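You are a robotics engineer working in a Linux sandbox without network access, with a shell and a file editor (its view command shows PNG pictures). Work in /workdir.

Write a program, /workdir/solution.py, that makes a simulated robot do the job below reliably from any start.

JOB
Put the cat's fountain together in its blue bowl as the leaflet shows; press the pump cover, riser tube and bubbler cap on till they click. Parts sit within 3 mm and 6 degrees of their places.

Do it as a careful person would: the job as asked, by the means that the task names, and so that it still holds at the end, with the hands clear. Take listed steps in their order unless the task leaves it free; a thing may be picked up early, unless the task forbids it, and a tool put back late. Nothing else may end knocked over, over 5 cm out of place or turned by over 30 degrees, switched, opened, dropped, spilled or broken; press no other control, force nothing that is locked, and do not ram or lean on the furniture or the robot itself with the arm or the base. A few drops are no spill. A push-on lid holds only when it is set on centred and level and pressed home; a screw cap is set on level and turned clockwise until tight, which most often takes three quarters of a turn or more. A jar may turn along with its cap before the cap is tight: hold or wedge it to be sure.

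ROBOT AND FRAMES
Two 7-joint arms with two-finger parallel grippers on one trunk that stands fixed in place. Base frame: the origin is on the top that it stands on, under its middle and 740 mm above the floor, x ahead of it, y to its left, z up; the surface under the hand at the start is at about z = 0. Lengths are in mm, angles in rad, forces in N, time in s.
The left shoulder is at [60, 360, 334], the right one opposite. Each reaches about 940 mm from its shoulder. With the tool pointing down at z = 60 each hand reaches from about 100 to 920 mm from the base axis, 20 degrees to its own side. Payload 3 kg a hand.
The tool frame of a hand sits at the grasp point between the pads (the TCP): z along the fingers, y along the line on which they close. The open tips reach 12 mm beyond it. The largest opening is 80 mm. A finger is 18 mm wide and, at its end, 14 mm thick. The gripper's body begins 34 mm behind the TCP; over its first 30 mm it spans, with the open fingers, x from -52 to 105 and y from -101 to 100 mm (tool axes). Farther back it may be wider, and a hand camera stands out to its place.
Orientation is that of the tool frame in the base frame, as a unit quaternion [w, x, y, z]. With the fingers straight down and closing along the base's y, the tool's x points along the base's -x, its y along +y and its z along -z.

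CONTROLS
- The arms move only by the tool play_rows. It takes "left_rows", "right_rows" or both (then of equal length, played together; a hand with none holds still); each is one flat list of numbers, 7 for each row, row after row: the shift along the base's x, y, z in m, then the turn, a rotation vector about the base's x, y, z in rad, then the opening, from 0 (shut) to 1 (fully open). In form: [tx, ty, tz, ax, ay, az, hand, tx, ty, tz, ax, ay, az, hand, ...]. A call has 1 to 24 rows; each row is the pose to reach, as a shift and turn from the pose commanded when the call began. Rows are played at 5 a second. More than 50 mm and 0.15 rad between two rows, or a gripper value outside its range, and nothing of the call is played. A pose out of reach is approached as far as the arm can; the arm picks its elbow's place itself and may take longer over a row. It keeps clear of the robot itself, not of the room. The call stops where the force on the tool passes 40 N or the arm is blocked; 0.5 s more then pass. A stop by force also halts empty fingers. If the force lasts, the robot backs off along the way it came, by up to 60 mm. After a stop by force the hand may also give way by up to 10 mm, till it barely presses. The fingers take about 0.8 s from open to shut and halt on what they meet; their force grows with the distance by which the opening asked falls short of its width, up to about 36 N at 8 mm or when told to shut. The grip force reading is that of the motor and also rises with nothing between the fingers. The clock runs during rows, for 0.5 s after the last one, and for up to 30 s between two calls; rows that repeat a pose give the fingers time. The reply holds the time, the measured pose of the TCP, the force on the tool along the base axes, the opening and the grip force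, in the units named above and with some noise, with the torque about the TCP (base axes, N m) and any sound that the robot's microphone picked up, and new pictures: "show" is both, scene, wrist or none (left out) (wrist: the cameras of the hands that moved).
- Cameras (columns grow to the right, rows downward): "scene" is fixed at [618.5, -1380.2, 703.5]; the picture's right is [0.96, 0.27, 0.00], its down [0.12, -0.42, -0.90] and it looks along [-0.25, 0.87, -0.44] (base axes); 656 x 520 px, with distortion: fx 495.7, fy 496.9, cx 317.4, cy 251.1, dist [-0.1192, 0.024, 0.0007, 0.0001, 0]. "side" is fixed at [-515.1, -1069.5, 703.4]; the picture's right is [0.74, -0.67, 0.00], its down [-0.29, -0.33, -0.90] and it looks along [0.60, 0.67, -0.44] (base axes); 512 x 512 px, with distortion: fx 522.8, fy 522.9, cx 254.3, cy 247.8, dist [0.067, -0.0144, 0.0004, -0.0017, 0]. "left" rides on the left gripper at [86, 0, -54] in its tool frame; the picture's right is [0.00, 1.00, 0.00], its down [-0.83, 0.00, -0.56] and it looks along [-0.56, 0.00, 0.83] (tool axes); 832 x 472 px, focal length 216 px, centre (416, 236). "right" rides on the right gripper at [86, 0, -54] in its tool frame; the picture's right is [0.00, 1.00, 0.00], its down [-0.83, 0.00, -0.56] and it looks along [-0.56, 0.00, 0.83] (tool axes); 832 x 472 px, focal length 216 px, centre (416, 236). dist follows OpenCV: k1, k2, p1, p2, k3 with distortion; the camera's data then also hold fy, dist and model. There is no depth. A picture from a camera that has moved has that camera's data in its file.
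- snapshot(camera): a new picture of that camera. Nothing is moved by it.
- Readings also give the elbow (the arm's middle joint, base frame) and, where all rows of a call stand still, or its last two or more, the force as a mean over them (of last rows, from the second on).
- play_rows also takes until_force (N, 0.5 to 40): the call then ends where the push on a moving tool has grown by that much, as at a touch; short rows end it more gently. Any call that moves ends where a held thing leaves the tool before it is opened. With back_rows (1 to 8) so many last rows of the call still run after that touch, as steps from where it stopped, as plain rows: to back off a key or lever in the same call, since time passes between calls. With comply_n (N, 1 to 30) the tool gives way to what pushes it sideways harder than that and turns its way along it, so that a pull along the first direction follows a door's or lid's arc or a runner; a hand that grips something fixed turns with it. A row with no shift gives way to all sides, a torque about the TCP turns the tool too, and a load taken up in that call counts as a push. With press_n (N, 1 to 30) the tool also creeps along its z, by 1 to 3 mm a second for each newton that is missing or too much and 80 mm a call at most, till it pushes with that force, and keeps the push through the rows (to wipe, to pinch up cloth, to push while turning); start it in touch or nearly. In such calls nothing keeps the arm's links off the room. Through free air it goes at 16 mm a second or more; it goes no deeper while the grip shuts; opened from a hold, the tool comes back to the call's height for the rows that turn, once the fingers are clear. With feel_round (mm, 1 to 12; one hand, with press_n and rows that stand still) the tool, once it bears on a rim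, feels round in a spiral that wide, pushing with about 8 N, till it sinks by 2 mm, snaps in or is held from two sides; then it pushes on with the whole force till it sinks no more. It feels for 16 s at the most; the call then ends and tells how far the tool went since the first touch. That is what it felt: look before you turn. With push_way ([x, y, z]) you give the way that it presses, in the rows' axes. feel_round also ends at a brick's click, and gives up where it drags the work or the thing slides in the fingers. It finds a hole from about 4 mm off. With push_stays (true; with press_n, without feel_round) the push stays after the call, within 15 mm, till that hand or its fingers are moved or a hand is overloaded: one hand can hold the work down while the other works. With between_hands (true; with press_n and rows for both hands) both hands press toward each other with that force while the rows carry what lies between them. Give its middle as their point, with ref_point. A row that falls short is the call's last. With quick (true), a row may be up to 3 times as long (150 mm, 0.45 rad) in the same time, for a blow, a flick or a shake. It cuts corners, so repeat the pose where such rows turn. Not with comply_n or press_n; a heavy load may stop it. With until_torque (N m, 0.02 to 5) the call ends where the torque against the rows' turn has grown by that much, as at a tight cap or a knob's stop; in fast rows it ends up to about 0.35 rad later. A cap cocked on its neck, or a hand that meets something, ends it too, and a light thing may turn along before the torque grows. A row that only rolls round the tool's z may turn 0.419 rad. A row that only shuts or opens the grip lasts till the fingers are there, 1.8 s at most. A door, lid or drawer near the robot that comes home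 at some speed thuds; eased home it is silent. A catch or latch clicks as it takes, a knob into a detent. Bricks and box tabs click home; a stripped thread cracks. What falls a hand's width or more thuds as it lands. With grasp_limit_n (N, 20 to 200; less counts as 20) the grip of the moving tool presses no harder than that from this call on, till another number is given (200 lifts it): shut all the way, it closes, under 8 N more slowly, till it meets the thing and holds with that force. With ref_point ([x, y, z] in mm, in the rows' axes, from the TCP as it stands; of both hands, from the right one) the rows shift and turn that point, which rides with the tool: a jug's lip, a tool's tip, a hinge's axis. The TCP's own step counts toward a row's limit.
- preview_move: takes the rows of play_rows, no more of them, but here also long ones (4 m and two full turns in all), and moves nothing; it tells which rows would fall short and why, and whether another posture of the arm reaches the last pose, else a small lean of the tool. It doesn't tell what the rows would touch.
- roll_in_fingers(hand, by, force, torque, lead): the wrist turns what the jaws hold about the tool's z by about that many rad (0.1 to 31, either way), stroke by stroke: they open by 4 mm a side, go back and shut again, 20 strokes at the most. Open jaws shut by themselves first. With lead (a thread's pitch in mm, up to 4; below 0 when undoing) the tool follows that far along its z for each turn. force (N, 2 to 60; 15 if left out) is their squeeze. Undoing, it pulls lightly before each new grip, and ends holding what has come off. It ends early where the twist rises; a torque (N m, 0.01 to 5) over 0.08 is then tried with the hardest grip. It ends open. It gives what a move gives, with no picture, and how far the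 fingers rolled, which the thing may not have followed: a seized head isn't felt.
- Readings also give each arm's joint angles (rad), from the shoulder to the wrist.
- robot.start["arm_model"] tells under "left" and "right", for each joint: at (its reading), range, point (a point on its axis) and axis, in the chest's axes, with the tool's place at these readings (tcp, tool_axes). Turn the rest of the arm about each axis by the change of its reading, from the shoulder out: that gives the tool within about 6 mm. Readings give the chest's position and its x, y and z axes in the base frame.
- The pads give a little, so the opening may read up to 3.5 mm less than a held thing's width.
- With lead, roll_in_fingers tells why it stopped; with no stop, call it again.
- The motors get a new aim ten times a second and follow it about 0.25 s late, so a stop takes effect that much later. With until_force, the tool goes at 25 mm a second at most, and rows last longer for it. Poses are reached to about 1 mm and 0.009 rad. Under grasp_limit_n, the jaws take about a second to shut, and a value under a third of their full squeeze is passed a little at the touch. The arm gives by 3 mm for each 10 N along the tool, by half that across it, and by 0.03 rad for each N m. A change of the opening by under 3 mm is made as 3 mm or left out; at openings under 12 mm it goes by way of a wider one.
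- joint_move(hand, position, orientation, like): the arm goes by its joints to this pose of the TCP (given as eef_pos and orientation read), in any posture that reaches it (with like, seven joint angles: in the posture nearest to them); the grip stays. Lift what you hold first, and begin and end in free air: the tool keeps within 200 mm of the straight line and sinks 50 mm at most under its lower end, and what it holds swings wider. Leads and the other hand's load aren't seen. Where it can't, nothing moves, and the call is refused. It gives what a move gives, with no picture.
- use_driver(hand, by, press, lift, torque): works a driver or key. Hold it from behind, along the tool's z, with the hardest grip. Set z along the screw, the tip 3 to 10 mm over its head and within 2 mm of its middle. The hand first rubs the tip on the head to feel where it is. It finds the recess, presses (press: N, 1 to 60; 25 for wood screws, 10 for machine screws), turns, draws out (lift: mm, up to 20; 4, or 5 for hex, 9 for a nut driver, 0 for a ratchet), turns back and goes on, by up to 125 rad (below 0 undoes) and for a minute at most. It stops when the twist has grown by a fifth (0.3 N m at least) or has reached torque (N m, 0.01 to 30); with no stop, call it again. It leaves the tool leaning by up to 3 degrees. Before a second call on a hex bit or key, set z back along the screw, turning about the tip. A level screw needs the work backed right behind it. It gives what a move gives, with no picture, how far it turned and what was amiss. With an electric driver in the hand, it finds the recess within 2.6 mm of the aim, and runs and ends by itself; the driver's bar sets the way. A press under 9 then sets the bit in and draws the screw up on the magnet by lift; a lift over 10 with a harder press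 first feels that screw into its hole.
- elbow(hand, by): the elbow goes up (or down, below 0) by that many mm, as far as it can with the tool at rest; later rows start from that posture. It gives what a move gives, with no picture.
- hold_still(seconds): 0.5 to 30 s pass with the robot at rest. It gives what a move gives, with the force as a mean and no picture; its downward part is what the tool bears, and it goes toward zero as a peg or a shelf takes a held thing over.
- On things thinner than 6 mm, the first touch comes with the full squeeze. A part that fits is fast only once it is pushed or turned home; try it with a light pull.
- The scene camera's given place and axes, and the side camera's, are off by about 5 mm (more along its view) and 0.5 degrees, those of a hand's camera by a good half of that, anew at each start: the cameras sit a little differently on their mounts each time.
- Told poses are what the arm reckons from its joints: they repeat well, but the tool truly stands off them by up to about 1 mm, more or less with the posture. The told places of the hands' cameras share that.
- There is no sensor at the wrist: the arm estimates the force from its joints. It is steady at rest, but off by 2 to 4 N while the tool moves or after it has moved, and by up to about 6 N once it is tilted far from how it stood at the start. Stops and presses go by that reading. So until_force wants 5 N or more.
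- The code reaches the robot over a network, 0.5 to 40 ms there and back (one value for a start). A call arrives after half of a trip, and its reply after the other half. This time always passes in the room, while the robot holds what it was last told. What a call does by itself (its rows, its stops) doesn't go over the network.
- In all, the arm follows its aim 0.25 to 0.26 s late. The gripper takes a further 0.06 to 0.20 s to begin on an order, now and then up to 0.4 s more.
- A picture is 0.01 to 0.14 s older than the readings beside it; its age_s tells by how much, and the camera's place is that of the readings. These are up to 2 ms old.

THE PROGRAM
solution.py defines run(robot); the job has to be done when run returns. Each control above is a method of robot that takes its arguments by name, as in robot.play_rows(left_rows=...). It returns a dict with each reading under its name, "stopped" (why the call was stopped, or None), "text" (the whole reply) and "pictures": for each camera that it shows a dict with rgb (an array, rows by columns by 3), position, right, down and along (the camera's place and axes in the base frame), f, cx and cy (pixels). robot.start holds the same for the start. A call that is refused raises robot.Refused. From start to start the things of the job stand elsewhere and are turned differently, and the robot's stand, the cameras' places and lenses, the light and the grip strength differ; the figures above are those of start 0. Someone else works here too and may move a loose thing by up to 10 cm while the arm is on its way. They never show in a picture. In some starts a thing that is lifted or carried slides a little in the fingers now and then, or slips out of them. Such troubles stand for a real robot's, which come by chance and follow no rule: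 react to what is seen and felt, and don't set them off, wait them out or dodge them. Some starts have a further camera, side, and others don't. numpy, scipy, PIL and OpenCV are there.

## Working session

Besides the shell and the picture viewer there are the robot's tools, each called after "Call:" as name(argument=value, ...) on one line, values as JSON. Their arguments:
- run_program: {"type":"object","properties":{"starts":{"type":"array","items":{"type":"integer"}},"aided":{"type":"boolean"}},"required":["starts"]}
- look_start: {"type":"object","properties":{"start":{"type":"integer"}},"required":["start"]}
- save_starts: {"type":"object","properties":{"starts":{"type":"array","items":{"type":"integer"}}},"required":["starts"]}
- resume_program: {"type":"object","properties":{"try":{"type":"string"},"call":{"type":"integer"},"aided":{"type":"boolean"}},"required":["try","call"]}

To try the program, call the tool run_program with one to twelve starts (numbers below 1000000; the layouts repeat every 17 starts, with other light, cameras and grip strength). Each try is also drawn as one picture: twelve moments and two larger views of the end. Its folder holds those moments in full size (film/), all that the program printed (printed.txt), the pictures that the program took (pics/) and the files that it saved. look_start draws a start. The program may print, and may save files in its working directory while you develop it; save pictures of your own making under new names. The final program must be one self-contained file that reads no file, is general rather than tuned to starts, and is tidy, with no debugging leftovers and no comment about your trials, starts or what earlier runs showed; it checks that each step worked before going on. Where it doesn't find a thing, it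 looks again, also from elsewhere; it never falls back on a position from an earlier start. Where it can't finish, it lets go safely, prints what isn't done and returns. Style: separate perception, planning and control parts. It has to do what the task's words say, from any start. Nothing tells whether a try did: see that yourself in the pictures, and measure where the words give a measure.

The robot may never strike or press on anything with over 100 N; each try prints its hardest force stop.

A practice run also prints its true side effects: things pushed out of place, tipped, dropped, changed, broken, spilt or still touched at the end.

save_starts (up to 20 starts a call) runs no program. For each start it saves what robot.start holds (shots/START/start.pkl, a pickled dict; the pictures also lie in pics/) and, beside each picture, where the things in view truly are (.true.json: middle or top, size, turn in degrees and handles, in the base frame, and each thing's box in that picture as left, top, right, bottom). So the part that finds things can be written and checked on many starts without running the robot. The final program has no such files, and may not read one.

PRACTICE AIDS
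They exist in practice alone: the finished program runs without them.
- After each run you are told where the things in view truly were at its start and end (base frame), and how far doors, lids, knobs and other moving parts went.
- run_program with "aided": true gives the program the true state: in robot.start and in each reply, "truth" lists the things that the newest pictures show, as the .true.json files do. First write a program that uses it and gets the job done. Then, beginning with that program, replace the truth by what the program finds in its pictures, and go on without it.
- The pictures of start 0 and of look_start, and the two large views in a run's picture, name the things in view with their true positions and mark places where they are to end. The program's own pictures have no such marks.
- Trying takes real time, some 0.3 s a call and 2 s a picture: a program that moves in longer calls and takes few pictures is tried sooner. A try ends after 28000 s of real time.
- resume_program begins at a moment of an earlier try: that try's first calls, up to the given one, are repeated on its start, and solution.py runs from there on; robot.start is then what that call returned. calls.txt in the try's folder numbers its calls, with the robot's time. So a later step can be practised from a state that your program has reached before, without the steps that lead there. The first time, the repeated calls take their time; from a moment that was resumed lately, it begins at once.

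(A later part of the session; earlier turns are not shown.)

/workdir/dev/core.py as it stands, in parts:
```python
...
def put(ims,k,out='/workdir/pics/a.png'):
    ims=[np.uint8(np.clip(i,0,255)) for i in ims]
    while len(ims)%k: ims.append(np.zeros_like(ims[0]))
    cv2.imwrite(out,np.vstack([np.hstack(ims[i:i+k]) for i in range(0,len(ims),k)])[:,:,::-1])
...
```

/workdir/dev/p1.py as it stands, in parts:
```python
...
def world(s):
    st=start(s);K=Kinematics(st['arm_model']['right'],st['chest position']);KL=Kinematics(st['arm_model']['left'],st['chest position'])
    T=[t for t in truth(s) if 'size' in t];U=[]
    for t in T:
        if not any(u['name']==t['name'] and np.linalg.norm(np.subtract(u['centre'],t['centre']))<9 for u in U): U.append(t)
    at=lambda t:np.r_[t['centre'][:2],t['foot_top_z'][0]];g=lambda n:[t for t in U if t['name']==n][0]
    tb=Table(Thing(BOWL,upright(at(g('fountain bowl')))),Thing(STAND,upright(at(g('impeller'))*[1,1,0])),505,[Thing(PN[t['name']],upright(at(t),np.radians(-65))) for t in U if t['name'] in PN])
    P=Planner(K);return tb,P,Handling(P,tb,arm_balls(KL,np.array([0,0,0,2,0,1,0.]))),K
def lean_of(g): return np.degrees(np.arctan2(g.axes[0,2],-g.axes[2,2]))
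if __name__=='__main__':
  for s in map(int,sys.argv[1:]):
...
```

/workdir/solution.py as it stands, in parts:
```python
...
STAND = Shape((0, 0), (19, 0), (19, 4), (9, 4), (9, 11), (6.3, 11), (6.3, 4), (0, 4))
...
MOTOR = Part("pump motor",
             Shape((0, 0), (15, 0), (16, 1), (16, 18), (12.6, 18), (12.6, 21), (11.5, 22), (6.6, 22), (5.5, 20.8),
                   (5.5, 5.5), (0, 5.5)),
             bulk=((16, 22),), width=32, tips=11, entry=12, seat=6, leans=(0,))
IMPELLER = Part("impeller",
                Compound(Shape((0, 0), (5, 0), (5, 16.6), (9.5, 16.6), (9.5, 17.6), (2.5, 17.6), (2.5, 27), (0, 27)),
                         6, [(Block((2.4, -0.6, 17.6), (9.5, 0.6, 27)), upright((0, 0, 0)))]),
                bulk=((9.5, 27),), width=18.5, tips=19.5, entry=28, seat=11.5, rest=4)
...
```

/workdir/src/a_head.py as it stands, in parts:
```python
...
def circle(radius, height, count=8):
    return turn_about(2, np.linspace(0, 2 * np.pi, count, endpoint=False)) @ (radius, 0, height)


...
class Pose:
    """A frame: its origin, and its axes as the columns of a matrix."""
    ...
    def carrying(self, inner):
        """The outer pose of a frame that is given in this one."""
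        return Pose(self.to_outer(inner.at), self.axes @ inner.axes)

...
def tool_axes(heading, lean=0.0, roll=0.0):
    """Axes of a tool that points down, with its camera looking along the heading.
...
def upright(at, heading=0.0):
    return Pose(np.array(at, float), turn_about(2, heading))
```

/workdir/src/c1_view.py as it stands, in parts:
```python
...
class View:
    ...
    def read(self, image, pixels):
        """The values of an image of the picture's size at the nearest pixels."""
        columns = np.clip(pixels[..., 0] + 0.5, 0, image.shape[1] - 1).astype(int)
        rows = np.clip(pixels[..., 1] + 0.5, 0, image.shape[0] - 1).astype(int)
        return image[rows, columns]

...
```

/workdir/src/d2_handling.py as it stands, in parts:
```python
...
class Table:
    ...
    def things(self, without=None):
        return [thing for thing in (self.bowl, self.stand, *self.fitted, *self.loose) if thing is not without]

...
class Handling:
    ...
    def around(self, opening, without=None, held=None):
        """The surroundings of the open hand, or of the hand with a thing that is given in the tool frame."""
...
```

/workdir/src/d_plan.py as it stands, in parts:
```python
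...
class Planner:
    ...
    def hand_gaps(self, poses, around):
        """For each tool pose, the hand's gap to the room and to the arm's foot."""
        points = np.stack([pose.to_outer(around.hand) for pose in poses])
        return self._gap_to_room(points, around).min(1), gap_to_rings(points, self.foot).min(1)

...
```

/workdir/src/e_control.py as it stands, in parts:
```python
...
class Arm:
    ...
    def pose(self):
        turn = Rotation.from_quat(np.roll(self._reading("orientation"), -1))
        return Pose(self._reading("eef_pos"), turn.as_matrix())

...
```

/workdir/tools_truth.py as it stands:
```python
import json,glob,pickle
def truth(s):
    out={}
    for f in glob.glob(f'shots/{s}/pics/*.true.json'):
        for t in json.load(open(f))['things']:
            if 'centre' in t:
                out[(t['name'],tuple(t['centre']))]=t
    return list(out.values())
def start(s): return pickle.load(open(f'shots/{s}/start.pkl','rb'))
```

```bash
cd /workdir && cat dev/x1.py dev/x2.py dev/rec.py dev/lg.sh dev/core.py
```

```text
HEADINGS=np.radians(np.arange(0,360,20))
class X:
    def __init__(s,robot):
        s.r=robot=Recorder(robot);rd=dict(robot.start);s.L,s.a=Arm(robot,'left',rd),Arm(robot,'right',rd);s.P=Planner(s.a.kinematics)
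        s.mount=Pose(np.zeros(3));s.done=[];T=robot.truth
        s.at={}
        for n,t in T.items():
            if 'size' in t: s.at[n]=np.r_[t['centre'][:2],t['foot_top_z'][0]]
        s.part={p.name:p for p in STEPS};s.part['c1']=s.part['c2']=CARTRIDGE
        s.bowl=upright(s.at['fountain bowl']);s.wells=[];s.qb=s.a.joints
    def look(s,tag):
        s.r.tag=tag;s.r.extra=dict(mount=m6(s.mount).tolist());return View(s.a.snapshot(),s.a.pose,s.a.width,s.mount)
    def around(s,opening,without=None,held=None):
        x,y,_=s.bowl.at;rings=[(x,y,86.8,92,-100,60),(x,y,77.8,92,-100,36),solid(x,y,80,6),solid(x,y,19.5,12),solid(*s.at['impeller stand'][:2],19,4),solid(*s.at['impeller stand'][:2],9,11)]
        for n,p in s.part.items():
            if n in s.at and n!=without: rings+=[solid(*s.at[n][:2],r,s.at[n][2]+h) for r,h in p.bulk]
        hand=hand_points(opening)
        if held:
            p,pose=held;hand=np.vstack([hand,pose.to_outer((turn_about(2,np.arange(16)*.39)@np.array([(r,0,z) for r,h in p.bulk for z in (0,h)]).T).transpose(0,2,1).reshape(-1,3))])
        return Surroundings(rings,500,arm_balls(s.L.kinematics,s.L.joints),hand)
    def go(s,q,ar,level=False):
        for i in range(4):
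            t=time.time();way=level and s.P.route(s.a.joints,q,replace(ar,travel_gap=10),True)
            if level and not way: s.r.note('no level way')
            way=way or s.P.route(s.a.joints,q,ar);s.r.note('route',way and len(way),round(time.time()-t,1))
            if not way: continue
            try:
                for w in way: s.a.move_joints(w)
                return
            except s.r.Refused: pass
        raise Trouble('no way')
    def stack(s): return [(BOWL,s.bowl)]+[(s.part[n].shape,upright(s.at[n])) for n in s.done]
    def start(s):
        PL=Planner(s.L.kinematics);ar=s.around(80);ar.other_arm=arm_balls(s.a.kinematics,s.a.joints)
        _,q=PL.best_path([[Pose(np.array([400,300,250.]),tool_axes(0))]],ar,s.L.joints)
        for w in PL.route(s.L.joints,q,ar): s.L.move_joints(w)
        V=[];ar=s.around(80);c=s.bowl.at;out=np.arctan2(c[1]+360,c[0]-60)+np.pi
        for d,off in ((0,0),(1.4,0),(-1.4,0),(0,-60)):
            h=out+d;k,q=s.P.best_path([[Pose(c+[off*np.cos(h),off*np.sin(h),90],tool_axes(h))]],ar,s.a.joints if V else np.array([0,0,0,2.8,2.7,-.3,0]))
            s.go(q,ar);V.append(s.look('cal'))
        s.mount,b=calibrate(V,s.bowl);s.bowl=b.pose;s.r.note('cal',m6(s.mount),b.pose.at,b.support);s.qb=s.a.joints
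    def install(s,n):
        p=s.part[n];a=s.a;note=s.r.note;note('=====',n)
        goal=s.bowl.at+[0,0,p.seat]
        if p is CARTRIDGE: goal=s.wells[n=='c2']*[1,1,0]+[0,0,p.seat]
        top=max([60]+[s.at[m][2]+s.part[m].shape.height for m in s.done if p is not CARTRIDGE])
        over=max(top+6 if p not in (MOTOR,IMPELLER,COVER,FOAM,RISER) else 66,p.entry+6)
        op=min(p.width+20,80);t0=time.time()
        for lean in p.leans:
            gh=p.tips+11*np.cos(np.radians(lean))+9*abs(np.sin(np.radians(lean)));g=Pose(np.array([0,0,gh]),tool_axes(0,np.radians(lean)))
            H=HEADINGS
            if p is CARTRIDGE: d=s.bowl.at-goal;H=np.arctan2(d[1],d[0])+np.radians([0,10,-10,160,200])
            put=s.P.best_path([[upright(goal*[1,1,0]+[0,0,z],h).carrying(g) for z in np.linspace(over,p.seat,4)] for h in H],s.around(p.width+8,n),s.qb)
            if not put: note('no put',lean);continue
            hp=H[put[0]];G=HEADINGS if p is not HOLDER else hp+np.radians([25,205])
            rise=max(25,p.shape.height-p.tips+12)
            take=s.P.best_path([[upright(s.at[n]+[0,0,z],h).carrying(g) for z in (rise,0)] for h in G],s.around(op,n),put[1])
            if take: break
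            note('no take',lean)
        else: raise Trouble('no grasp')
        h=G[take[0]];note('lean',lean,'h',np.degrees([h,hp]),take[1],put[1],time.time()-t0)
        s.go(take[1],s.around(80));a.set_opening(op)
        v=s.look('pre_'+n.split()[-1]);tr=s.r.truth[n];k=sight(v,p.shape,upright(np.r_[tr['centre'][:2],p.rest],h),(6,6,0),(2,2,.2,0,0),[(STAND,upright(s.at['impeller stand']))],True);seen=k.pose;note('seen',k.pose.at,k.support,'truth',tr['centre'])
        if np.linalg.norm(k.pose.at-s.at[n])>8: s.at[n]=k.pose.at;return s.install(n)
        s.at[n]=k.pose.at*[1,1,0]+[0,0,p.rest];T=upright(s.at[n],h).carrying(g)
        a.move_straight(T.shifted((0,0,rise-8)));a.move_straight(T,8,until_force=10)
        a.set_opening(53 if p is FOAM else 0,grasp_limit_n=p.squeeze);note('grip',a.width,a.pose.at-T.at)
        def inhand(v,held,tag):
            G=v.tool.carrying(held);G=upright(G.at,heading_of(v.tool.axes)) if not p.shape.period else G;O=s.stack()+[(STAND,upright(s.at['impeller stand']))]
            k=sight(v,p.shape,G,(2,1,0),(2,2,.1,.1,.1),O,p is IMPELLER);r=v.tool.inverse().carrying(k.pose)
            k2=sight(v,p.shape,k.pose,(5,0,5),(2,2,3,1,3),O);r2=g.carrying(v.tool.inverse().carrying(k2.pose))
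            note(tag,g.carrying(r).at,round(k.support,2),k.count,'free',r2.at,tiltof(r2),round(k2.support,2));return r if k2.support<k.support+.12 else g.inverse().carrying(r2)
        v=s.look('grip_'+n.split()[-1]);held=inhand(v,v.tool.inverse().carrying(seen),'held0')
        a.move_straight(a.pose.shifted((0,0,rise)),12)
        s.go(put[1],s.around(p.width,n,(p,held)),True);s.qb=a.joints
        for z in (over,p.entry+8):
            v=s.look('over_'+n.split()[-1]);held=inhand(v,held,'held');st=s.stack();mine=[(p.shape,v.tool.carrying(held))]
            b=sight(v,BOWL,s.bowl,(6,6,0),(2,2,1,0,0),st[1:]+mine);sh=(b.pose.at-s.bowl.at)*[1,1,0];s.bowl=s.bowl.shifted(sh);goal=goal+sh;s.at.update({m:s.at[m]+sh for m in s.done});st=s.stack();note('bowl',b.pose.at,round(b.support,2),b.count);dz=b.pose.at[2];aim=b.pose.at
            m={IMPELLER:MOTOR,COVER:MOTOR,RISER:COVER,DISC:RISER,CUP:RISER,CAP:RISER}.get(p)
            if m or p is CARTRIDGE:
                sh,at=(m.shape,s.at[m.name]) if m else (WELL,goal*[1,1,0]+[0,0,36])
                k=sight(v,sh,upright(at+[0,0,dz]),(3,3,0),(2,2,.2,0,0),[x for x in st if x[0] is not sh]+mine);note('target',k.pose.at,round(k.support,2),k.count);aim=k.pose.at
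            nom=Pose(held.at,g.inverse().axes)
            T=lambda z:upright([aim[0],aim[1],z+dz],hp).carrying(nom.inverse())
            if z==over:
                if over<p.entry+12: break
                a.play([T(z) for z in np.linspace(over-2,p.entry+8,int((over-p.entry)/8)+1)],until_force=10)
        a.move_straight(T(p.entry+3));foot=lambda:a.pose.to_outer(held.at)-[aim[0],aim[1],dz];note('entry',foot())
        r=a.play([T(z) for z in np.linspace(p.entry+1.5,p.seat-1.5,min(24,int((p.entry-p.seat)/1.5)+3))],until_force=15);note('down',foot(),a.force)
        if p.clicks and 'snap' not in r['text']:
            for f in ((15,22,30) if p.clicks else (8,)):
                r=a.play([a.pose]*8,press_n=f,push_way=[0,0,-1],**({} if p.clicks else dict(feel_round=3)));note('press',f,foot(),a.force)
                if 'snap' in r['text']: break
        v=s.look('home_'+n.split()[-1]);held=inhand(v,held,'held');note('foot',foot(),s.r.truth[n])
        a.set_opening(p.width+8);a.move_straight(a.pose.shifted((0,0,min(p.shape.height-gh+28,146-a.pose.at[2]))),10)
        v=s.look('after_'+n.split()[-1]);k=sight(v,p.shape,upright([aim[0],aim[1],p.seat+dz]),(1.5,1.5,7),(1,1,2,1,1),s.stack(),True);note('after',k.pose.at-[0,0,dz],tiltof(k.pose),round(k.support,2),s.r.truth[n])
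        s.at[n]=np.r_[k.pose.at[:2],p.seat];s.done.append(n)
        if p is HOLDER: s.wells=[k.pose.to_outer((y,0,0)) for y in (55,-55)]
        up=a.pose.shifted((0,0,max(0,min(146,top+35)-a.pose.at[2])));a.move_straight(up)
        pickle.dump((m6(s.mount),s.bowl.at,s.at,s.done,s.wells,s.qb),open('state_%d.pkl'%len(s.done),'wb'));note('saved',len(s.done))
ORDER=[p.name for p in STEPS];ORDER[6:8]=['c1','c2']
def run(robot):
    x=X(robot)
    if RESUME:
        m,b,x.at,x.done,x.wells,x.qb=pickle.load(open(RESUME,'rb'));x.mount=nudged(Pose(np.zeros(3)),m);x.bowl=upright(b)
    else: x.start()
    for n in ORDER[len(x.done):UPTO]: x.install(n)
RESUME='/workdir/runs/012_start6/state_6.pkl';UPTO=11

HEADINGS=np.radians(np.arange(0,360,20))
class X:
    def __init__(s,robot):
        s.r=robot=Recorder(robot);rd=dict(robot.start);s.L,s.a=Arm(robot,'left',rd),Arm(robot,'right',rd);s.P=Planner(s.a.kinematics)
        s.mount=Pose(np.zeros(3));s.done=[];T=robot.truth
        s.at={}
        for n,t in T.items():
            if 'size' in t: s.at[n]=np.r_[t['centre'][:2],t['foot_top_z'][0]]
        s.part={p.name:p for p in STEPS};s.part['c1']=s.part['c2']=CARTRIDGE
        s.bowl=upright(s.at['fountain bowl']);s.wells=[];s.qb=s.a.joints
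    def look(s,tag):
        s.r.tag=tag;s.r.extra=dict(mount=m6(s.mount).tolist());return View(s.a.snapshot(),s.a.pose,s.a.width,s.mount)
    def around(s,opening,without=None,held=None):
        x,y,_=s.bowl.at;s.at.setdefault('impeller stand',np.zeros(3));rings=[(x,y,86.8,92,-100,60),(x,y,77.8,92,-100,36),solid(x,y,80,6),solid(x,y,19.5,12),solid(*s.at['impeller stand'][:2],19,4),solid(*s.at['impeller stand'][:2],9,11)]
        for n,p in s.part.items():
            if n in s.at and n!=without: rings+=[solid(*s.at[n][:2],r,s.at[n][2]+h) for r,h in p.bulk]
        hand=hand_points(opening)
        if held:
            p,pose=held;hand=np.vstack([hand,pose.to_outer((turn_about(2,np.arange(16)*.39)@np.array([(r,0,z) for r,h in p.bulk for z in (0,h)]).T).transpose(0,2,1).reshape(-1,3))])
        return Surroundings(rings,500,arm_balls(s.L.kinematics,s.L.joints),hand)
    def go(s,q,ar,level=False):
        for i in range(4):
            t=time.time();way=level and s.P.route(s.a.joints,q,replace(ar,travel_gap=10),True)
            if level and not way: s.r.note('no level way')
            way=way or s.P.route(s.a.joints,q,ar);s.r.note('route',way and len(way),round(time.time()-t,1))
            if not way: continue
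            try:
                for w in way: s.a.move_joints(w)
                return
            except s.r.Refused: pass
        raise Trouble('no way')
    def stack(s): return [(BOWL,s.bowl)]+[(s.part[n].shape,upright(s.at[n])) for n in s.done]
    def start(s):
        PL=Planner(s.L.kinematics);ar=s.around(80);ar.other_arm=arm_balls(s.a.kinematics,s.a.joints)
        _,q=PL.best_path([[Pose(np.array([400,300,250.]),tool_axes(0))]],ar,s.L.joints)
        for w in PL.route(s.L.joints,q,ar): s.L.move_joints(w)
        ar=s.around(80);ar.rings=[solid(300,-400,700,90)]
        for cx,cy in ((160,-660),(300,-720),(300,-420),(300,-120),(160,-80)):
            out=np.arctan2(cy+360,cx-60);ps=[]
            for h in out*.5+np.radians([0,20,-20,40,-40]):
                A=tool_axes(h,np.radians(-34));ps.append([Pose(np.array([cx,cy,280.])-A@[86,0,-54],A)])
            k,q=s.P.best_path(ps,ar,s.a.joints);s.go(q,ar);s.look('survey')
        V=[];ar=s.around(80);c=s.bowl.at;out=np.arctan2(c[1]+360,c[0]-60)+np.pi
        for d,off in ((0,0),(1.4,0),(-1.4,0),(0,-60)):
            h=out+d;k,q=s.P.best_path([[Pose(c+[off*np.cos(h),off*np.sin(h),90],tool_axes(h))]],ar,s.a.joints if V else np.array([0,0,0,2.8,2.7,-.3,0]))
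            s.go(q,ar);V.append(s.look('cal'))
        s.mount,b=calibrate(V,s.bowl);s.bowl=b.pose;s.r.note('cal',m6(s.mount),b.pose.at,b.support);s.qb=s.a.joints

def run(robot):
    x=X(robot);x.start();pickle.dump((m6(x.mount),x.bowl.at,x.r.truth),open('state.pkl','wb'))


# ---- development only: recorder ----
import pickle, time
np.set_printoptions(precision=2, suppress=True, linewidth=170)
class Recorder:
    def __init__(s, robot):
        s._r = robot; s.start = robot.start; s.Refused = robot.Refused; s.n = 0; s.state = {}; s.truth = {}; s.tag = ''; s.log = []; s.extra = {}
        s._upd(robot.start)
    def _upd(s, r):
        s.state.update({k: v for k, v in r.items() if k.startswith(('left_', 'right_', 'time'))})
        for t in r.get('truth', []):
            if 'size' in t:
                n = t['name']
                if n == 'charcoal cartridge':
                    ks = [m for m in ('c1', 'c2') if m in s.truth]
                    d = [np.linalg.norm(np.subtract(s.truth[m]['centre'], t['centre'])) for m in ks]
                    n = 'c%d' % (len(ks) + 1) if len(ks) < 2 and min(d + [99]) > 20 else ks[int(np.argmin(d))]
                s.truth[n] = t
    def __getattr__(s, name):
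        f = getattr(s._r, name)
        def call(**kw):
            s.n += 1
            try: r = f(**kw)
            except s.Refused as e:
                s.log.append((s.n, name, 'REFUSED %s' % e, np.round(kw.get('like', 0), 2))); s._flush(); raise
            s._upd(r)
            if name == 'snapshot':
                pic = r['pictures'][kw['camera']]
                nm = 's%03d_%s' % (s.n, s.tag or kw['camera'])
                cv2.imwrite(nm + '.png', pic['rgb'][:, :, ::-1])
                pickle.dump({**s.state, 'truth': r.get('truth'), 'cam': {k: v for k, v in pic.items() if k != 'rgb'}, 'hand': kw['camera'], **s.extra}, open(nm + '.pkl', 'wb'))
                s.log.append((s.n, name, nm))
            else:
                h = kw.get('hand') or ('left' if 'left_rows' in kw else 'right')
                extra = [l for l in r['text'].split('\n') if not l.startswith(('left_', 'right_', 'chest', 'time', 'truth', 'right joints allow', 'head pan', 'stopped in', 'stops so', 'left joints allow'))]
                opts = {k: v for k, v in kw.items() if k not in ('left_rows', 'right_rows', 'hand', 'position', 'orientation', 'like')}
                st = s.state
                s.log.append((s.n, name, h[0], 't', st['time'], st[h + '_eef_pos'], 'q', np.round(st[h + '_joint angles'], 2).tolist(), 'F', st[h + '_force'], 'w', st[h + '_grip_width'], st[h + '_gripper_force'], opts or '', (r['stopped'] or '')[:90], extra or ''))
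            s._flush()
            return r
        return call
    def _flush(s):
        with open('log.txt', 'a') as f:
            for l in s.log: print(*l, file=f)
        s.log = []

    def note(s, *a):
        s.log.append(('   #',) + a); s._flush()
def m6(p): return np.r_[p.at, 100 * Rotation.from_matrix(p.axes).as_rotvec()]
def tiltof(p): return np.degrees(p.axes[:2, 2])
#!/bin/bash
# short log: notes and calls with options
f=$(ls -d runs/$1*/ | head -1)log.txt
grep -v -e ' snapshot ' $f | grep -e '#' -e '{' -e REFUSED -e stopped | sed -E "s/ q \[[^]]*\]//; s/\{'name'.*'centre': (\[[^]]*\]).*'tilt': ([0-9.]+), 'foot_top_z': (\[[^]]*\]).*/T \1 tilt \2 \3/; s/play_rows r //; s/  +/ /g" | cut -c1-${2:-200}
import glob,pickle,time,sys
sys.path.insert(0,"/workdir")
for _f in sorted(glob.glob('/workdir/src/*.py')): exec(compile(open(_f).read(),_f,'exec'))
np.set_printoptions(precision=2,suppress=True,linewidth=170)
def mountp(m): return Pose(np.array(m[:3],float),Rotation.from_rotvec(np.array(m[3:6])/100).as_matrix())
def m6(p): return np.r_[p.at,100*Rotation.from_matrix(p.axes).as_rotvec()]
def view(f,mount=None):
    f=f[:-4];d=pickle.load(open(f+'.pkl','rb'));c=d['cam'];c['rgb']=cv2.imread(f+'.png')[:,:,::-1].copy();h=d.get('hand','right')
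    v=View(c,Pose(np.array(d[h+'_eef_pos']),Rotation.from_quat(np.roll(d[h+'_orientation'],-1)).as_matrix()),d[h+'_grip_width'],mount or d.get('mount') and mountp(d['mount']) or Pose(np.zeros(3)));v.d=d;v.name=f;return v
def zoom(v,target,span,draws=(),n=380,gam=1):
    a=np.asarray(target,float)-v.camera.at;D=np.linalg.norm(a);a/=D
    r=unit(np.cross(a,[0,0,1.]));cam=Pose(v.camera.at,np.c_[r,np.cross(a,r),a]);f=n*D/span
    x,y=np.meshgrid(np.arange(n)-n/2+.5,np.arange(n)-n/2+.5)
    im=sample(v.rgb,v.project(cam.to_outer(np.stack([x,y,0*x+f],-1))));im=(255*(np.clip(im,0,255)/255.)**gam).astype(np.uint8)
    for k,(sh,p) in enumerate(draws):
        P=cam.to_inner(p.to_outer(v.edges_of(sh,p,[d for j,d in enumerate(draws) if j!=k],spacing=span/50*v.focal/D)[0]))
        for u in P[:,:2]/P[:,2:]*f+n/2-.5: cv2.circle(im,tuple(np.int32(np.round(u))),1,[(255,0,0),(0,255,0),(255,255,0),(0,255,255),(255,0,255)][k%5],-1)
    return im
def put(ims,k,out='/workdir/pics/a.png'):
    ims=[np.uint8(np.clip(i,0,255)) for i in ims]
    while len(ims)%k: ims.append(np.zeros_like(ims[0]))
    cv2.imwrite(out,np.vstack([np.hstack(ims[i:i+k]) for i in range(0,len(ims),k)])[:,:,::-1])
def tilt(p): return np.degrees(np.arccos(np.clip(p.axes[2,2],-1,1)))
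```

View /workdir/start0/pics/000_scene.png

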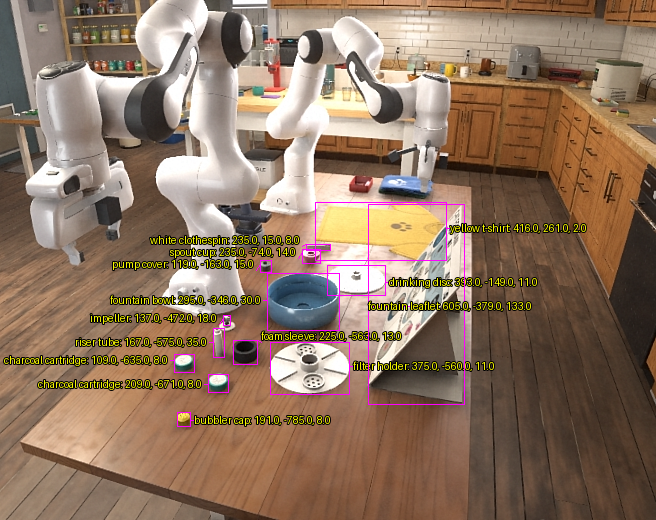

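```bash
cd /workdir && time python3 dev/p1.py 0 1 2 3 4 5 6 7 8 > /tmp/p1a.txt 2>&1 & cd /workdir && time python3 dev/p1.py 9 10 11 12 13 14 15 16 > /tmp/p1b.txt 2>&1; wait; cat /tmp/p1a.txt /tmp/p1b.txt
```

```text
0 4 ['impe l15']
1 7 ['moto R110 NO-DRAW', 'impe draw l27 d12', 'impe l10']
2 5 ['moto draw l20 d12', 'impe l15']
3 11 ['moto R115 NO-DRAW', 'impe draw l27 d22', 'impe l10']
4 11 ['impe R107 NO-DRAW']
5 9 ['moto R133 NO-DRAW']
6 4 []
7 5 ['moto draw l10 d11', 'impe draw l20 d12', 'impe l10']
8 4 ['moto draw l20 d22']
9 11 ['impe R111 NO-DRAW', 'cove draw l10 d11']
10 5 ['moto draw l33 d32']
11 6 ['moto draw l27 d42']
12 9 ['moto R127 NO-DRAW', 'pump cover ABSENT']
13 4 ['moto draw l27 d22']
14 15 ['moto R124 NO-DRAW', 'impe R105 NO-DRAW']
15 5 ['impe draw l20 d12', 'impe l10']
16 14 ['moto R110 NO-DRAW', 'impe R105 NO-DRAW']
real	1m1.279s
user	1m0.241s
sys	0m0.458s

real	1m9.778s
user	2m8.962s
sys	0m1.006s
```

```bash
cd /workdir && cat > dev/lay.py <<'EOF'
exec(open('dev/p1.py').read().split("if __name__")[0])
ims=[]
S=0.62
for s in range(17):
    tb,P,H,K=world(s);im=np.full((int(460*S),int(760*S),3),235,np.uint8)
    px=lambda p:(int((20-p[1])*S),int((470-p[0])*S))
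    cv2.circle(im,px((65.5,-353.8)),int(96.5*S),(120,120,120),-1)
    for t in tb.things():
        cv2.circle(im,px(t.pose.at),int(t.kind.shape.radius*S),(0,0,0),1)
        cv2.putText(im,t.kind.name.split()[-1][:3] if t.kind is not STAND else '',(px(t.pose.at)[0]-10,px(t.pose.at)[1]+3),0,.36,(200,0,0),1)
    cv2.putText(im,str(s),(5,18),0,.6,(0,0,255),2);cv2.rectangle(im,(0,0),im.shape[1::-1],(0,0,0),1);ims.append(im)
put(ims,4)
EOF
python3 dev/lay.py
```

```text
(no output)
```

View /workdir/pics/a.png

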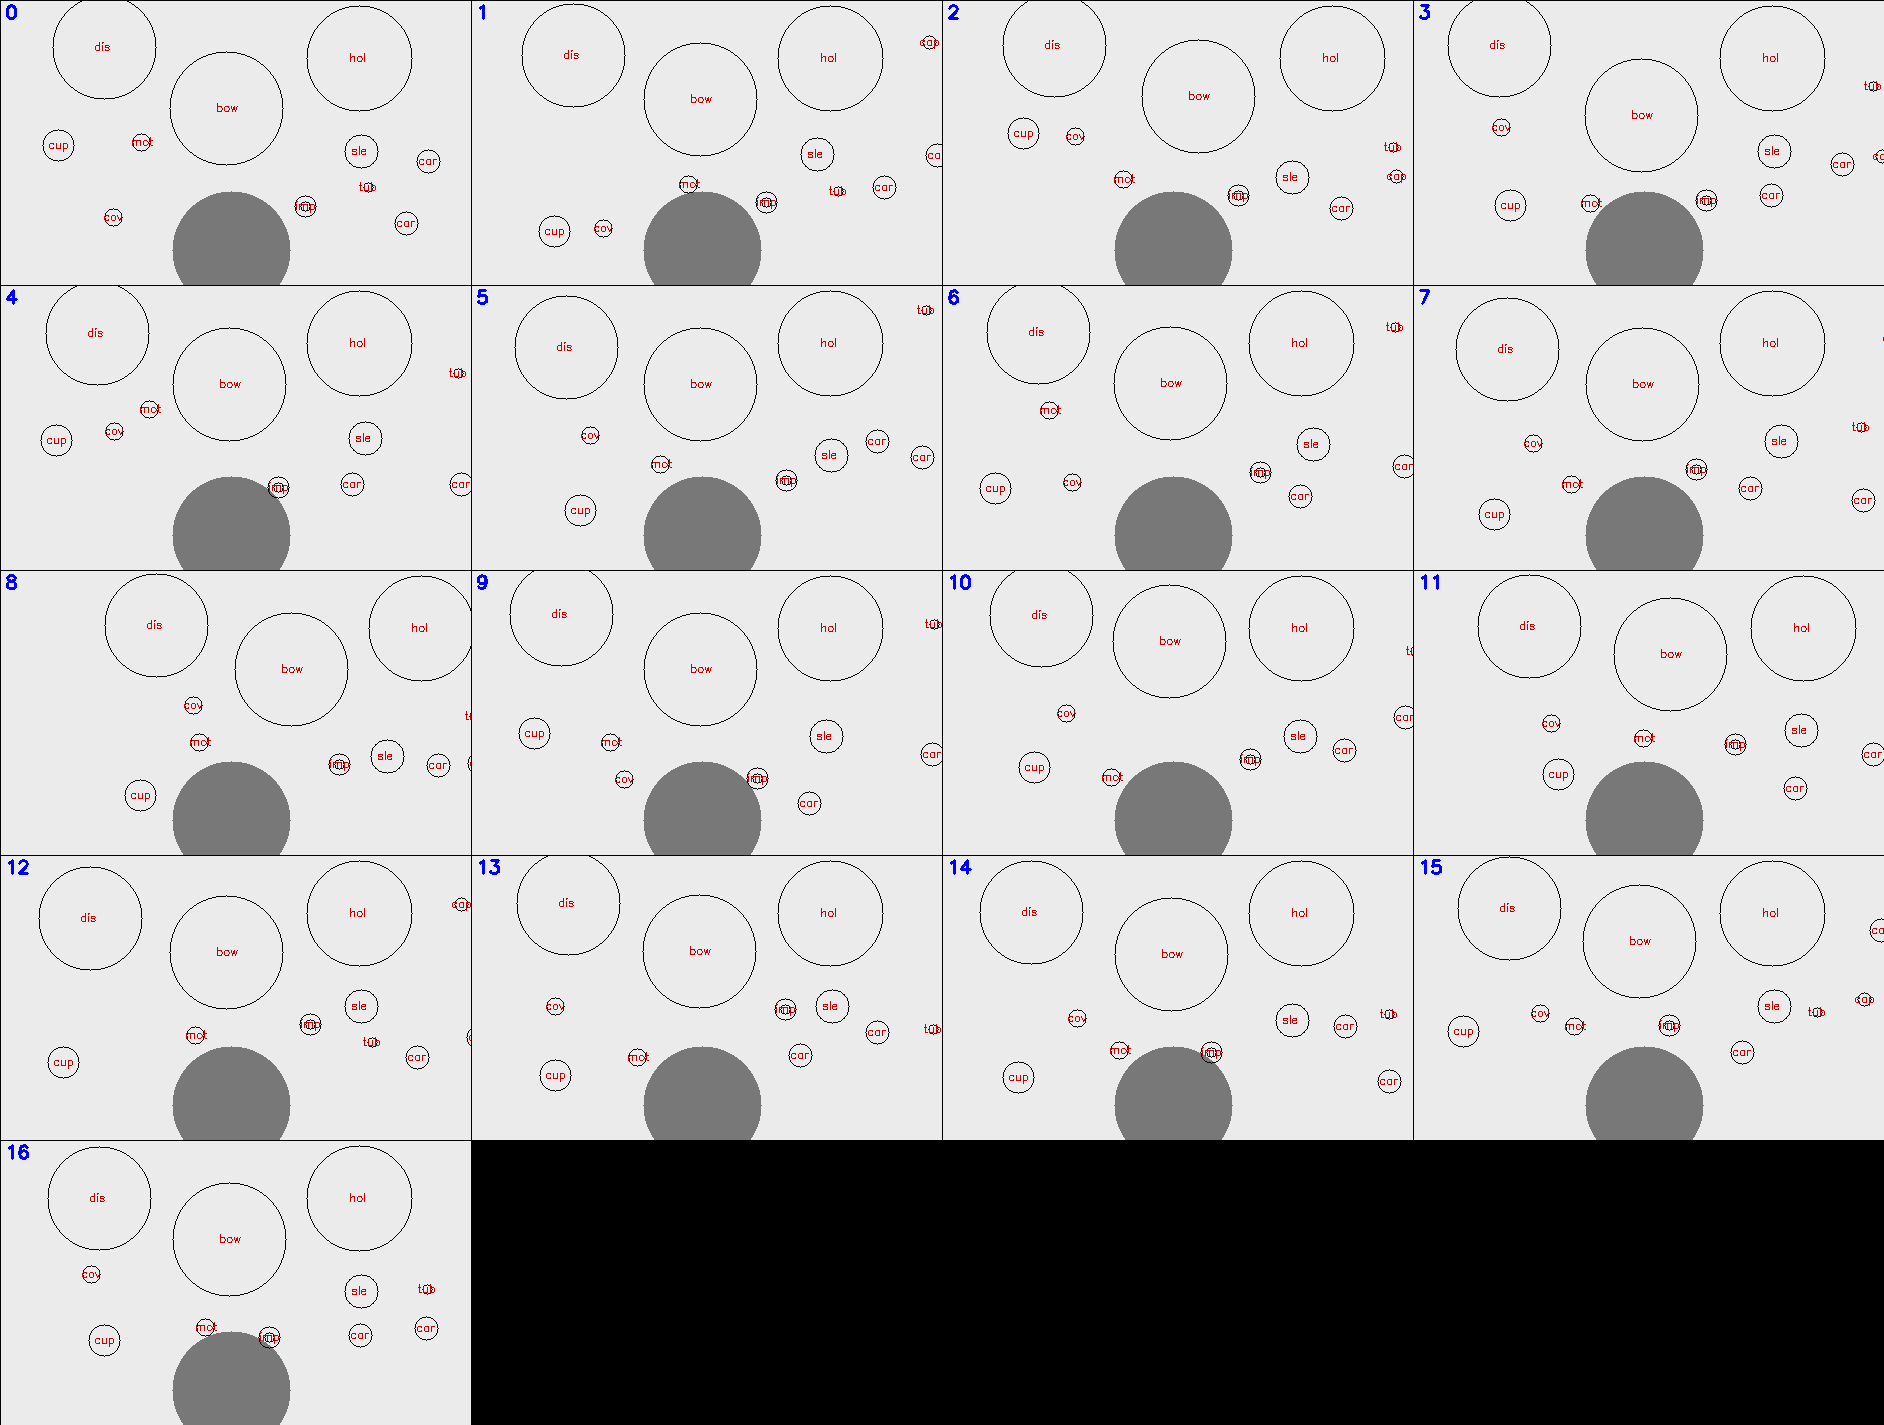

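```bash
cd /workdir && cat > dev/p3.py <<'EOF'
exec(open('dev/p1.py').read().split("if __name__")[0])
from scipy.optimize import differential_evolution as de
def mk(p,lean,reach,hi,side=0,roll=0):
    # reach: how far the leading tip corner goes past the axis; hi: height of the end edge at the axis
    l=np.radians(abs(lean));x=reach-(11*np.sin(l)+9*np.cos(l));rear=x+11*np.sin(l)-9*np.cos(l)
    tips=hi+min(rear,0)*np.tan(l)
    return Pose(np.array([x*np.sign(lean),side,tips+11*np.cos(l)+9*np.sin(l)]),tool_axes(0,np.radians(lean),np.radians(roll)))
for s,p in [(1,MOTOR),(3,MOTOR),(14,MOTOR),(16,MOTOR),(5,MOTOR),(12,MOTOR),(4,IMPELLER),(14,IMPELLER),(16,IMPELLER),(9,IMPELLER)][int(sys.argv[1])::2]:
    tb,P,H,K=world(s);th=[t for t in tb.loose if t.kind is p][0]
    if p is IMPELLER: tb.loose=[t for t in tb.loose if t.kind is not MOTOR]
    inw=np.arctan2(-353.8-th.pose.at[1],65.5-th.pose.at[0])
    out=[f'{s} {p.name} {th.pose.at} bowl {tb.bowl.pose.at}']
    for label,side,roll in (('grip',0,0),('roll',0,8),('drag',36-p.width/2,0),('dragroll',36-p.width/2,12)):
      if side and p is IMPELLER: continue
      ar=H.around(80 if side else p.width+10,th);ar.rings=[r for r in ar.rings if np.hypot(r[0]-th.pose.at[0],r[1]-th.pose.at[1])<r[3]+170]
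      for sg,lo,hi in ((0,15,55),(np.pi,-70,-35)):
        def f(x,full=False):
            g=mk(p,x[0],x[1],p.tips+3,x[3]*side,x[4]*roll);room,foot=P.hand_gaps([upright(th.pose.at,inw+sg+x[2]).carrying(g)],ar)
            return (room[0],foot[0]) if full else -min(room[0],20*foot[0]-6)
        r=de(f,[(lo,hi),(5,14),(-1.2,1.2),(-1,1),(-1,1)],maxiter=40,popsize=10,seed=0,polish=False,tol=0)
        out.append('   %s room,foot %s x %s'%(label,np.round(f(r.x,1),1),r.x*[1,1,57.3,side,roll]))
    print('\n'.join(out),flush=True)
EOF
(OMP_NUM_THREADS=1 python3 dev/p3.py 0 > /tmp/a.txt & OMP_NUM_THREADS=1 python3 dev/p3.py 1 > /tmp/b.txt; wait); cat /tmp/a.txt /tmp/b.txt
```

```text
1 pump motor [ 173. -330.    0.] bowl [ 310. -350.    0.]
   grip room,foot [1.  0.4] x [36.97 12.48 -2.16  0.    0.  ]
   grip room,foot [-3.   0.2] x [-55.3    8.71 -20.79   0.     0.  ]
   roll room,foot [1.  0.4] x [36.73 12.19 -3.02 -0.   -1.06]
   roll room,foot [-2.8  0.2] x [-53.44   8.29 -27.16  -0.     7.95]
   drag room,foot [4.1 0.6] x [ 34.3   10.11 -10.44 -19.92   0.  ]
   drag room,foot [-2.2  0.3] x [-55.11   9.24 -12.41 -20.    -0.  ]
   dragroll room,foot [6.9 0.7] x [ 33.03  13.86 -19.01 -19.95  -7.78]
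   dragroll room,foot [-1.2  0.6] x [-54.39  10.23  -5.   -15.49 -11.7 ]
14 pump motor [ 154. -266.    0.] bowl [ 310. -350.    0.]
   grip room,foot [11.7  0.9] x [33.95 11.56 43.04  0.   -0.  ]
   grip room,foot [14.   1.1] x [-50.84  12.57  41.4   -0.    -0.  ]
   roll room,foot [12.4  1.4] x [34.26 13.98 40.12 -0.   -1.96]
   roll room,foot [14.   1.5] x [-51.69  12.89  39.91   0.    -0.  ]
   drag room,foot [13.1  1.8] x [ 32.07  13.98 -39.73 -19.74  -0.  ]
   drag room,foot [13.5  1. ] x [-50.18  11.15  38.19   1.78  -0.  ]
   dragroll room,foot [11.   0.9] x [34.15 11.06 37.44 -8.9  -0.41]
   dragroll room,foot [13.8  1.1] x [-52.41  10.92  33.34  10.24  -0.12]
5 pump motor [ 180. -285.    0.] bowl [ 310. -350.    0.]
   grip room,foot [13.1  1.2] x [ 29.95  14.   -43.5    0.     0.  ]
   grip room,foot [4.1 0.5] x [-54.17   5.09  58.92   0.     0.  ]
   roll room,foot [13.1  1.6] x [ 29.97  14.   -43.26   0.     0.03]
   roll room,foot [6.5 0.7] x [-53.88   7.46  52.02   0.     6.66]
   drag room,foot [13.   1.2] x [ 28.36  14.   -39.45   6.82  -0.  ]
   drag room,foot [1.4 0.6] x [-42.63   7.5   46.81   7.63  -0.  ]
   dragroll room,foot [12.9  1.1] x [ 26.21  13.96 -40.3    4.28   0.01]
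   dragroll room,foot [6.9 0.7] x [-54.59   9.32  42.62  19.6   10.33]
4 impeller [ 143. -429.    4.] bowl [ 310. -350.    0.]
   grip room,foot [-0.4  0.5] x [38.98  9.87 -8.28  0.   -0.  ]
   grip room,foot [-0.4  0.8] x [-57.63   9.62  -8.09  -0.     0.  ]
   roll room,foot [3.7 0.5] x [37.48 11.05  5.55  0.    7.98]
   roll room,foot [3.5 0.7] x [-55.95   5.06 -16.43   0.    -6.74]
16 impeller [ 152. -414.    4.] bowl [ 310. -350.    0.]
   grip room,foot [-0.5  3. ] x [43.59  5.01 -9.94  0.   -0.  ]
   grip room,foot [-0.5  2.1] x [-56.28   5.13 -10.55   0.     0.  ]
   roll room,foot [-0.5  2.3] x [ 42.55   5.3  -11.61   0.    -2.43]
   roll room,foot [-0.5  1.3] x [-63.14   5.34  -5.2   -0.    -7.44]
3 pump motor [ 142. -267.    0.] bowl [ 283. -348.    0.]
   grip room,foot [1.6 0.5] x [30.48  5.16 22.47 -0.    0.  ]
   grip room,foot [4.2 0.5] x [-54.19  10.51  30.03   0.     0.  ]
   roll room,foot [-0.4  0.5] x [33.24 13.09 -1.65  0.   -0.8 ]
   roll room,foot [8.2 0.7] x [-49.89   8.98  43.96  -0.    -6.96]
   drag room,foot [2.1 0.7] x [29.76  6.94 26.02  8.33  0.  ]
   drag room,foot [9.4 0.8] x [-46.62   8.    40.6  -15.7   -0.  ]
   dragroll room,foot [4.1 1.2] x [ 19.74  10.02 -31.08 -19.81  -8.52]
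   dragroll room,foot [9.3 0.8] x [-46.82   8.06  40.56 -15.18  -0.2 ]
16 pump motor [ 167. -311.    0.] bowl [ 310. -350.    0.]
   grip room,foot [-0.9  0.3] x [37.46 10.82 12.73 -0.   -0.  ]
   grip room,foot [-3.   0.2] x [-54.73  10.4    6.85   0.    -0.  ]
   roll room,foot [1.9 0.4] x [ 32.97   5.05 -22.62  -0.    -6.29]
   roll room,foot [-1.2  1.2] x [-55.16  10.31   1.71  -0.     7.84]
   drag room,foot [9.4 0.8] x [ 29.69   7.54 -30.35 -19.94  -0.  ]
   drag room,foot [-2.5  0.2] x [-54.    10.65  -4.32  19.66   0.  ]
   dragroll room,foot [9.3 0.8] x [ 30.55   7.78 -30.04 -18.19  -0.15]
   dragroll room,foot [-0.7  4.4] x [-57.3    9.82   7.89  12.01   9.54]
12 pump motor [ 179. -295.    0.] bowl [ 312. -346.    0.]
   grip room,foot [12.5  0.9] x [ 28.11  13.99 -33.07   0.    -0.  ]
   grip room,foot [-0.5  4. ] x [-50.48  13.99  31.49   0.    -0.  ]
   roll room,foot [12.7  1. ] x [ 27.84  13.98 -33.93   0.    -0.52]
   roll room,foot [-0.5  2.8] x [-48.97  12.36  30.88  -0.     0.39]
   drag room,foot [13.1  2.1] x [ 30.11  13.97 -40.38 -15.99  -0.  ]
   drag room,foot [-0.8  0.6] x [-46.25  12.12   6.09  15.36   0.  ]
   dragroll room,foot [13.   2.8] x [ 29.46  14.   -39.54 -14.16  -0.04]
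   dragroll room,foot [-0.5  4.8] x [-54.87  13.58  22.26  18.94   7.81]
14 impeller [ 152. -415.    4.] bowl [ 310. -350.    0.]
   grip room,foot [-0.5  3.6] x [43.95  5.07 -8.5   0.   -0.  ]
   grip room,foot [-0.5  2.8] x [-57.34   5.38  -9.13  -0.     0.  ]
   roll room,foot [-0.5  3.8] x [43.49  5.03 -8.04  0.    0.53]
   roll room,foot [-0.5  2.6] x [-60.2    5.05  -3.6    0.    -7.94]
9 impeller [ 134. -442.    4.] bowl [ 310. -350.    0.]
   grip room,foot [2.9 0.4] x [36.75  8.01 26.17 -0.   -0.  ]
   grip room,foot [13.9  1. ] x [-55.17  10.28 -13.8    0.     0.  ]
   roll room,foot [9.4 0.8] x [34.    5.04 35.77  0.    5.23]
   roll room,foot [14.6  1. ] x [-55.63  11.05  -8.88   0.    -4.51]
```

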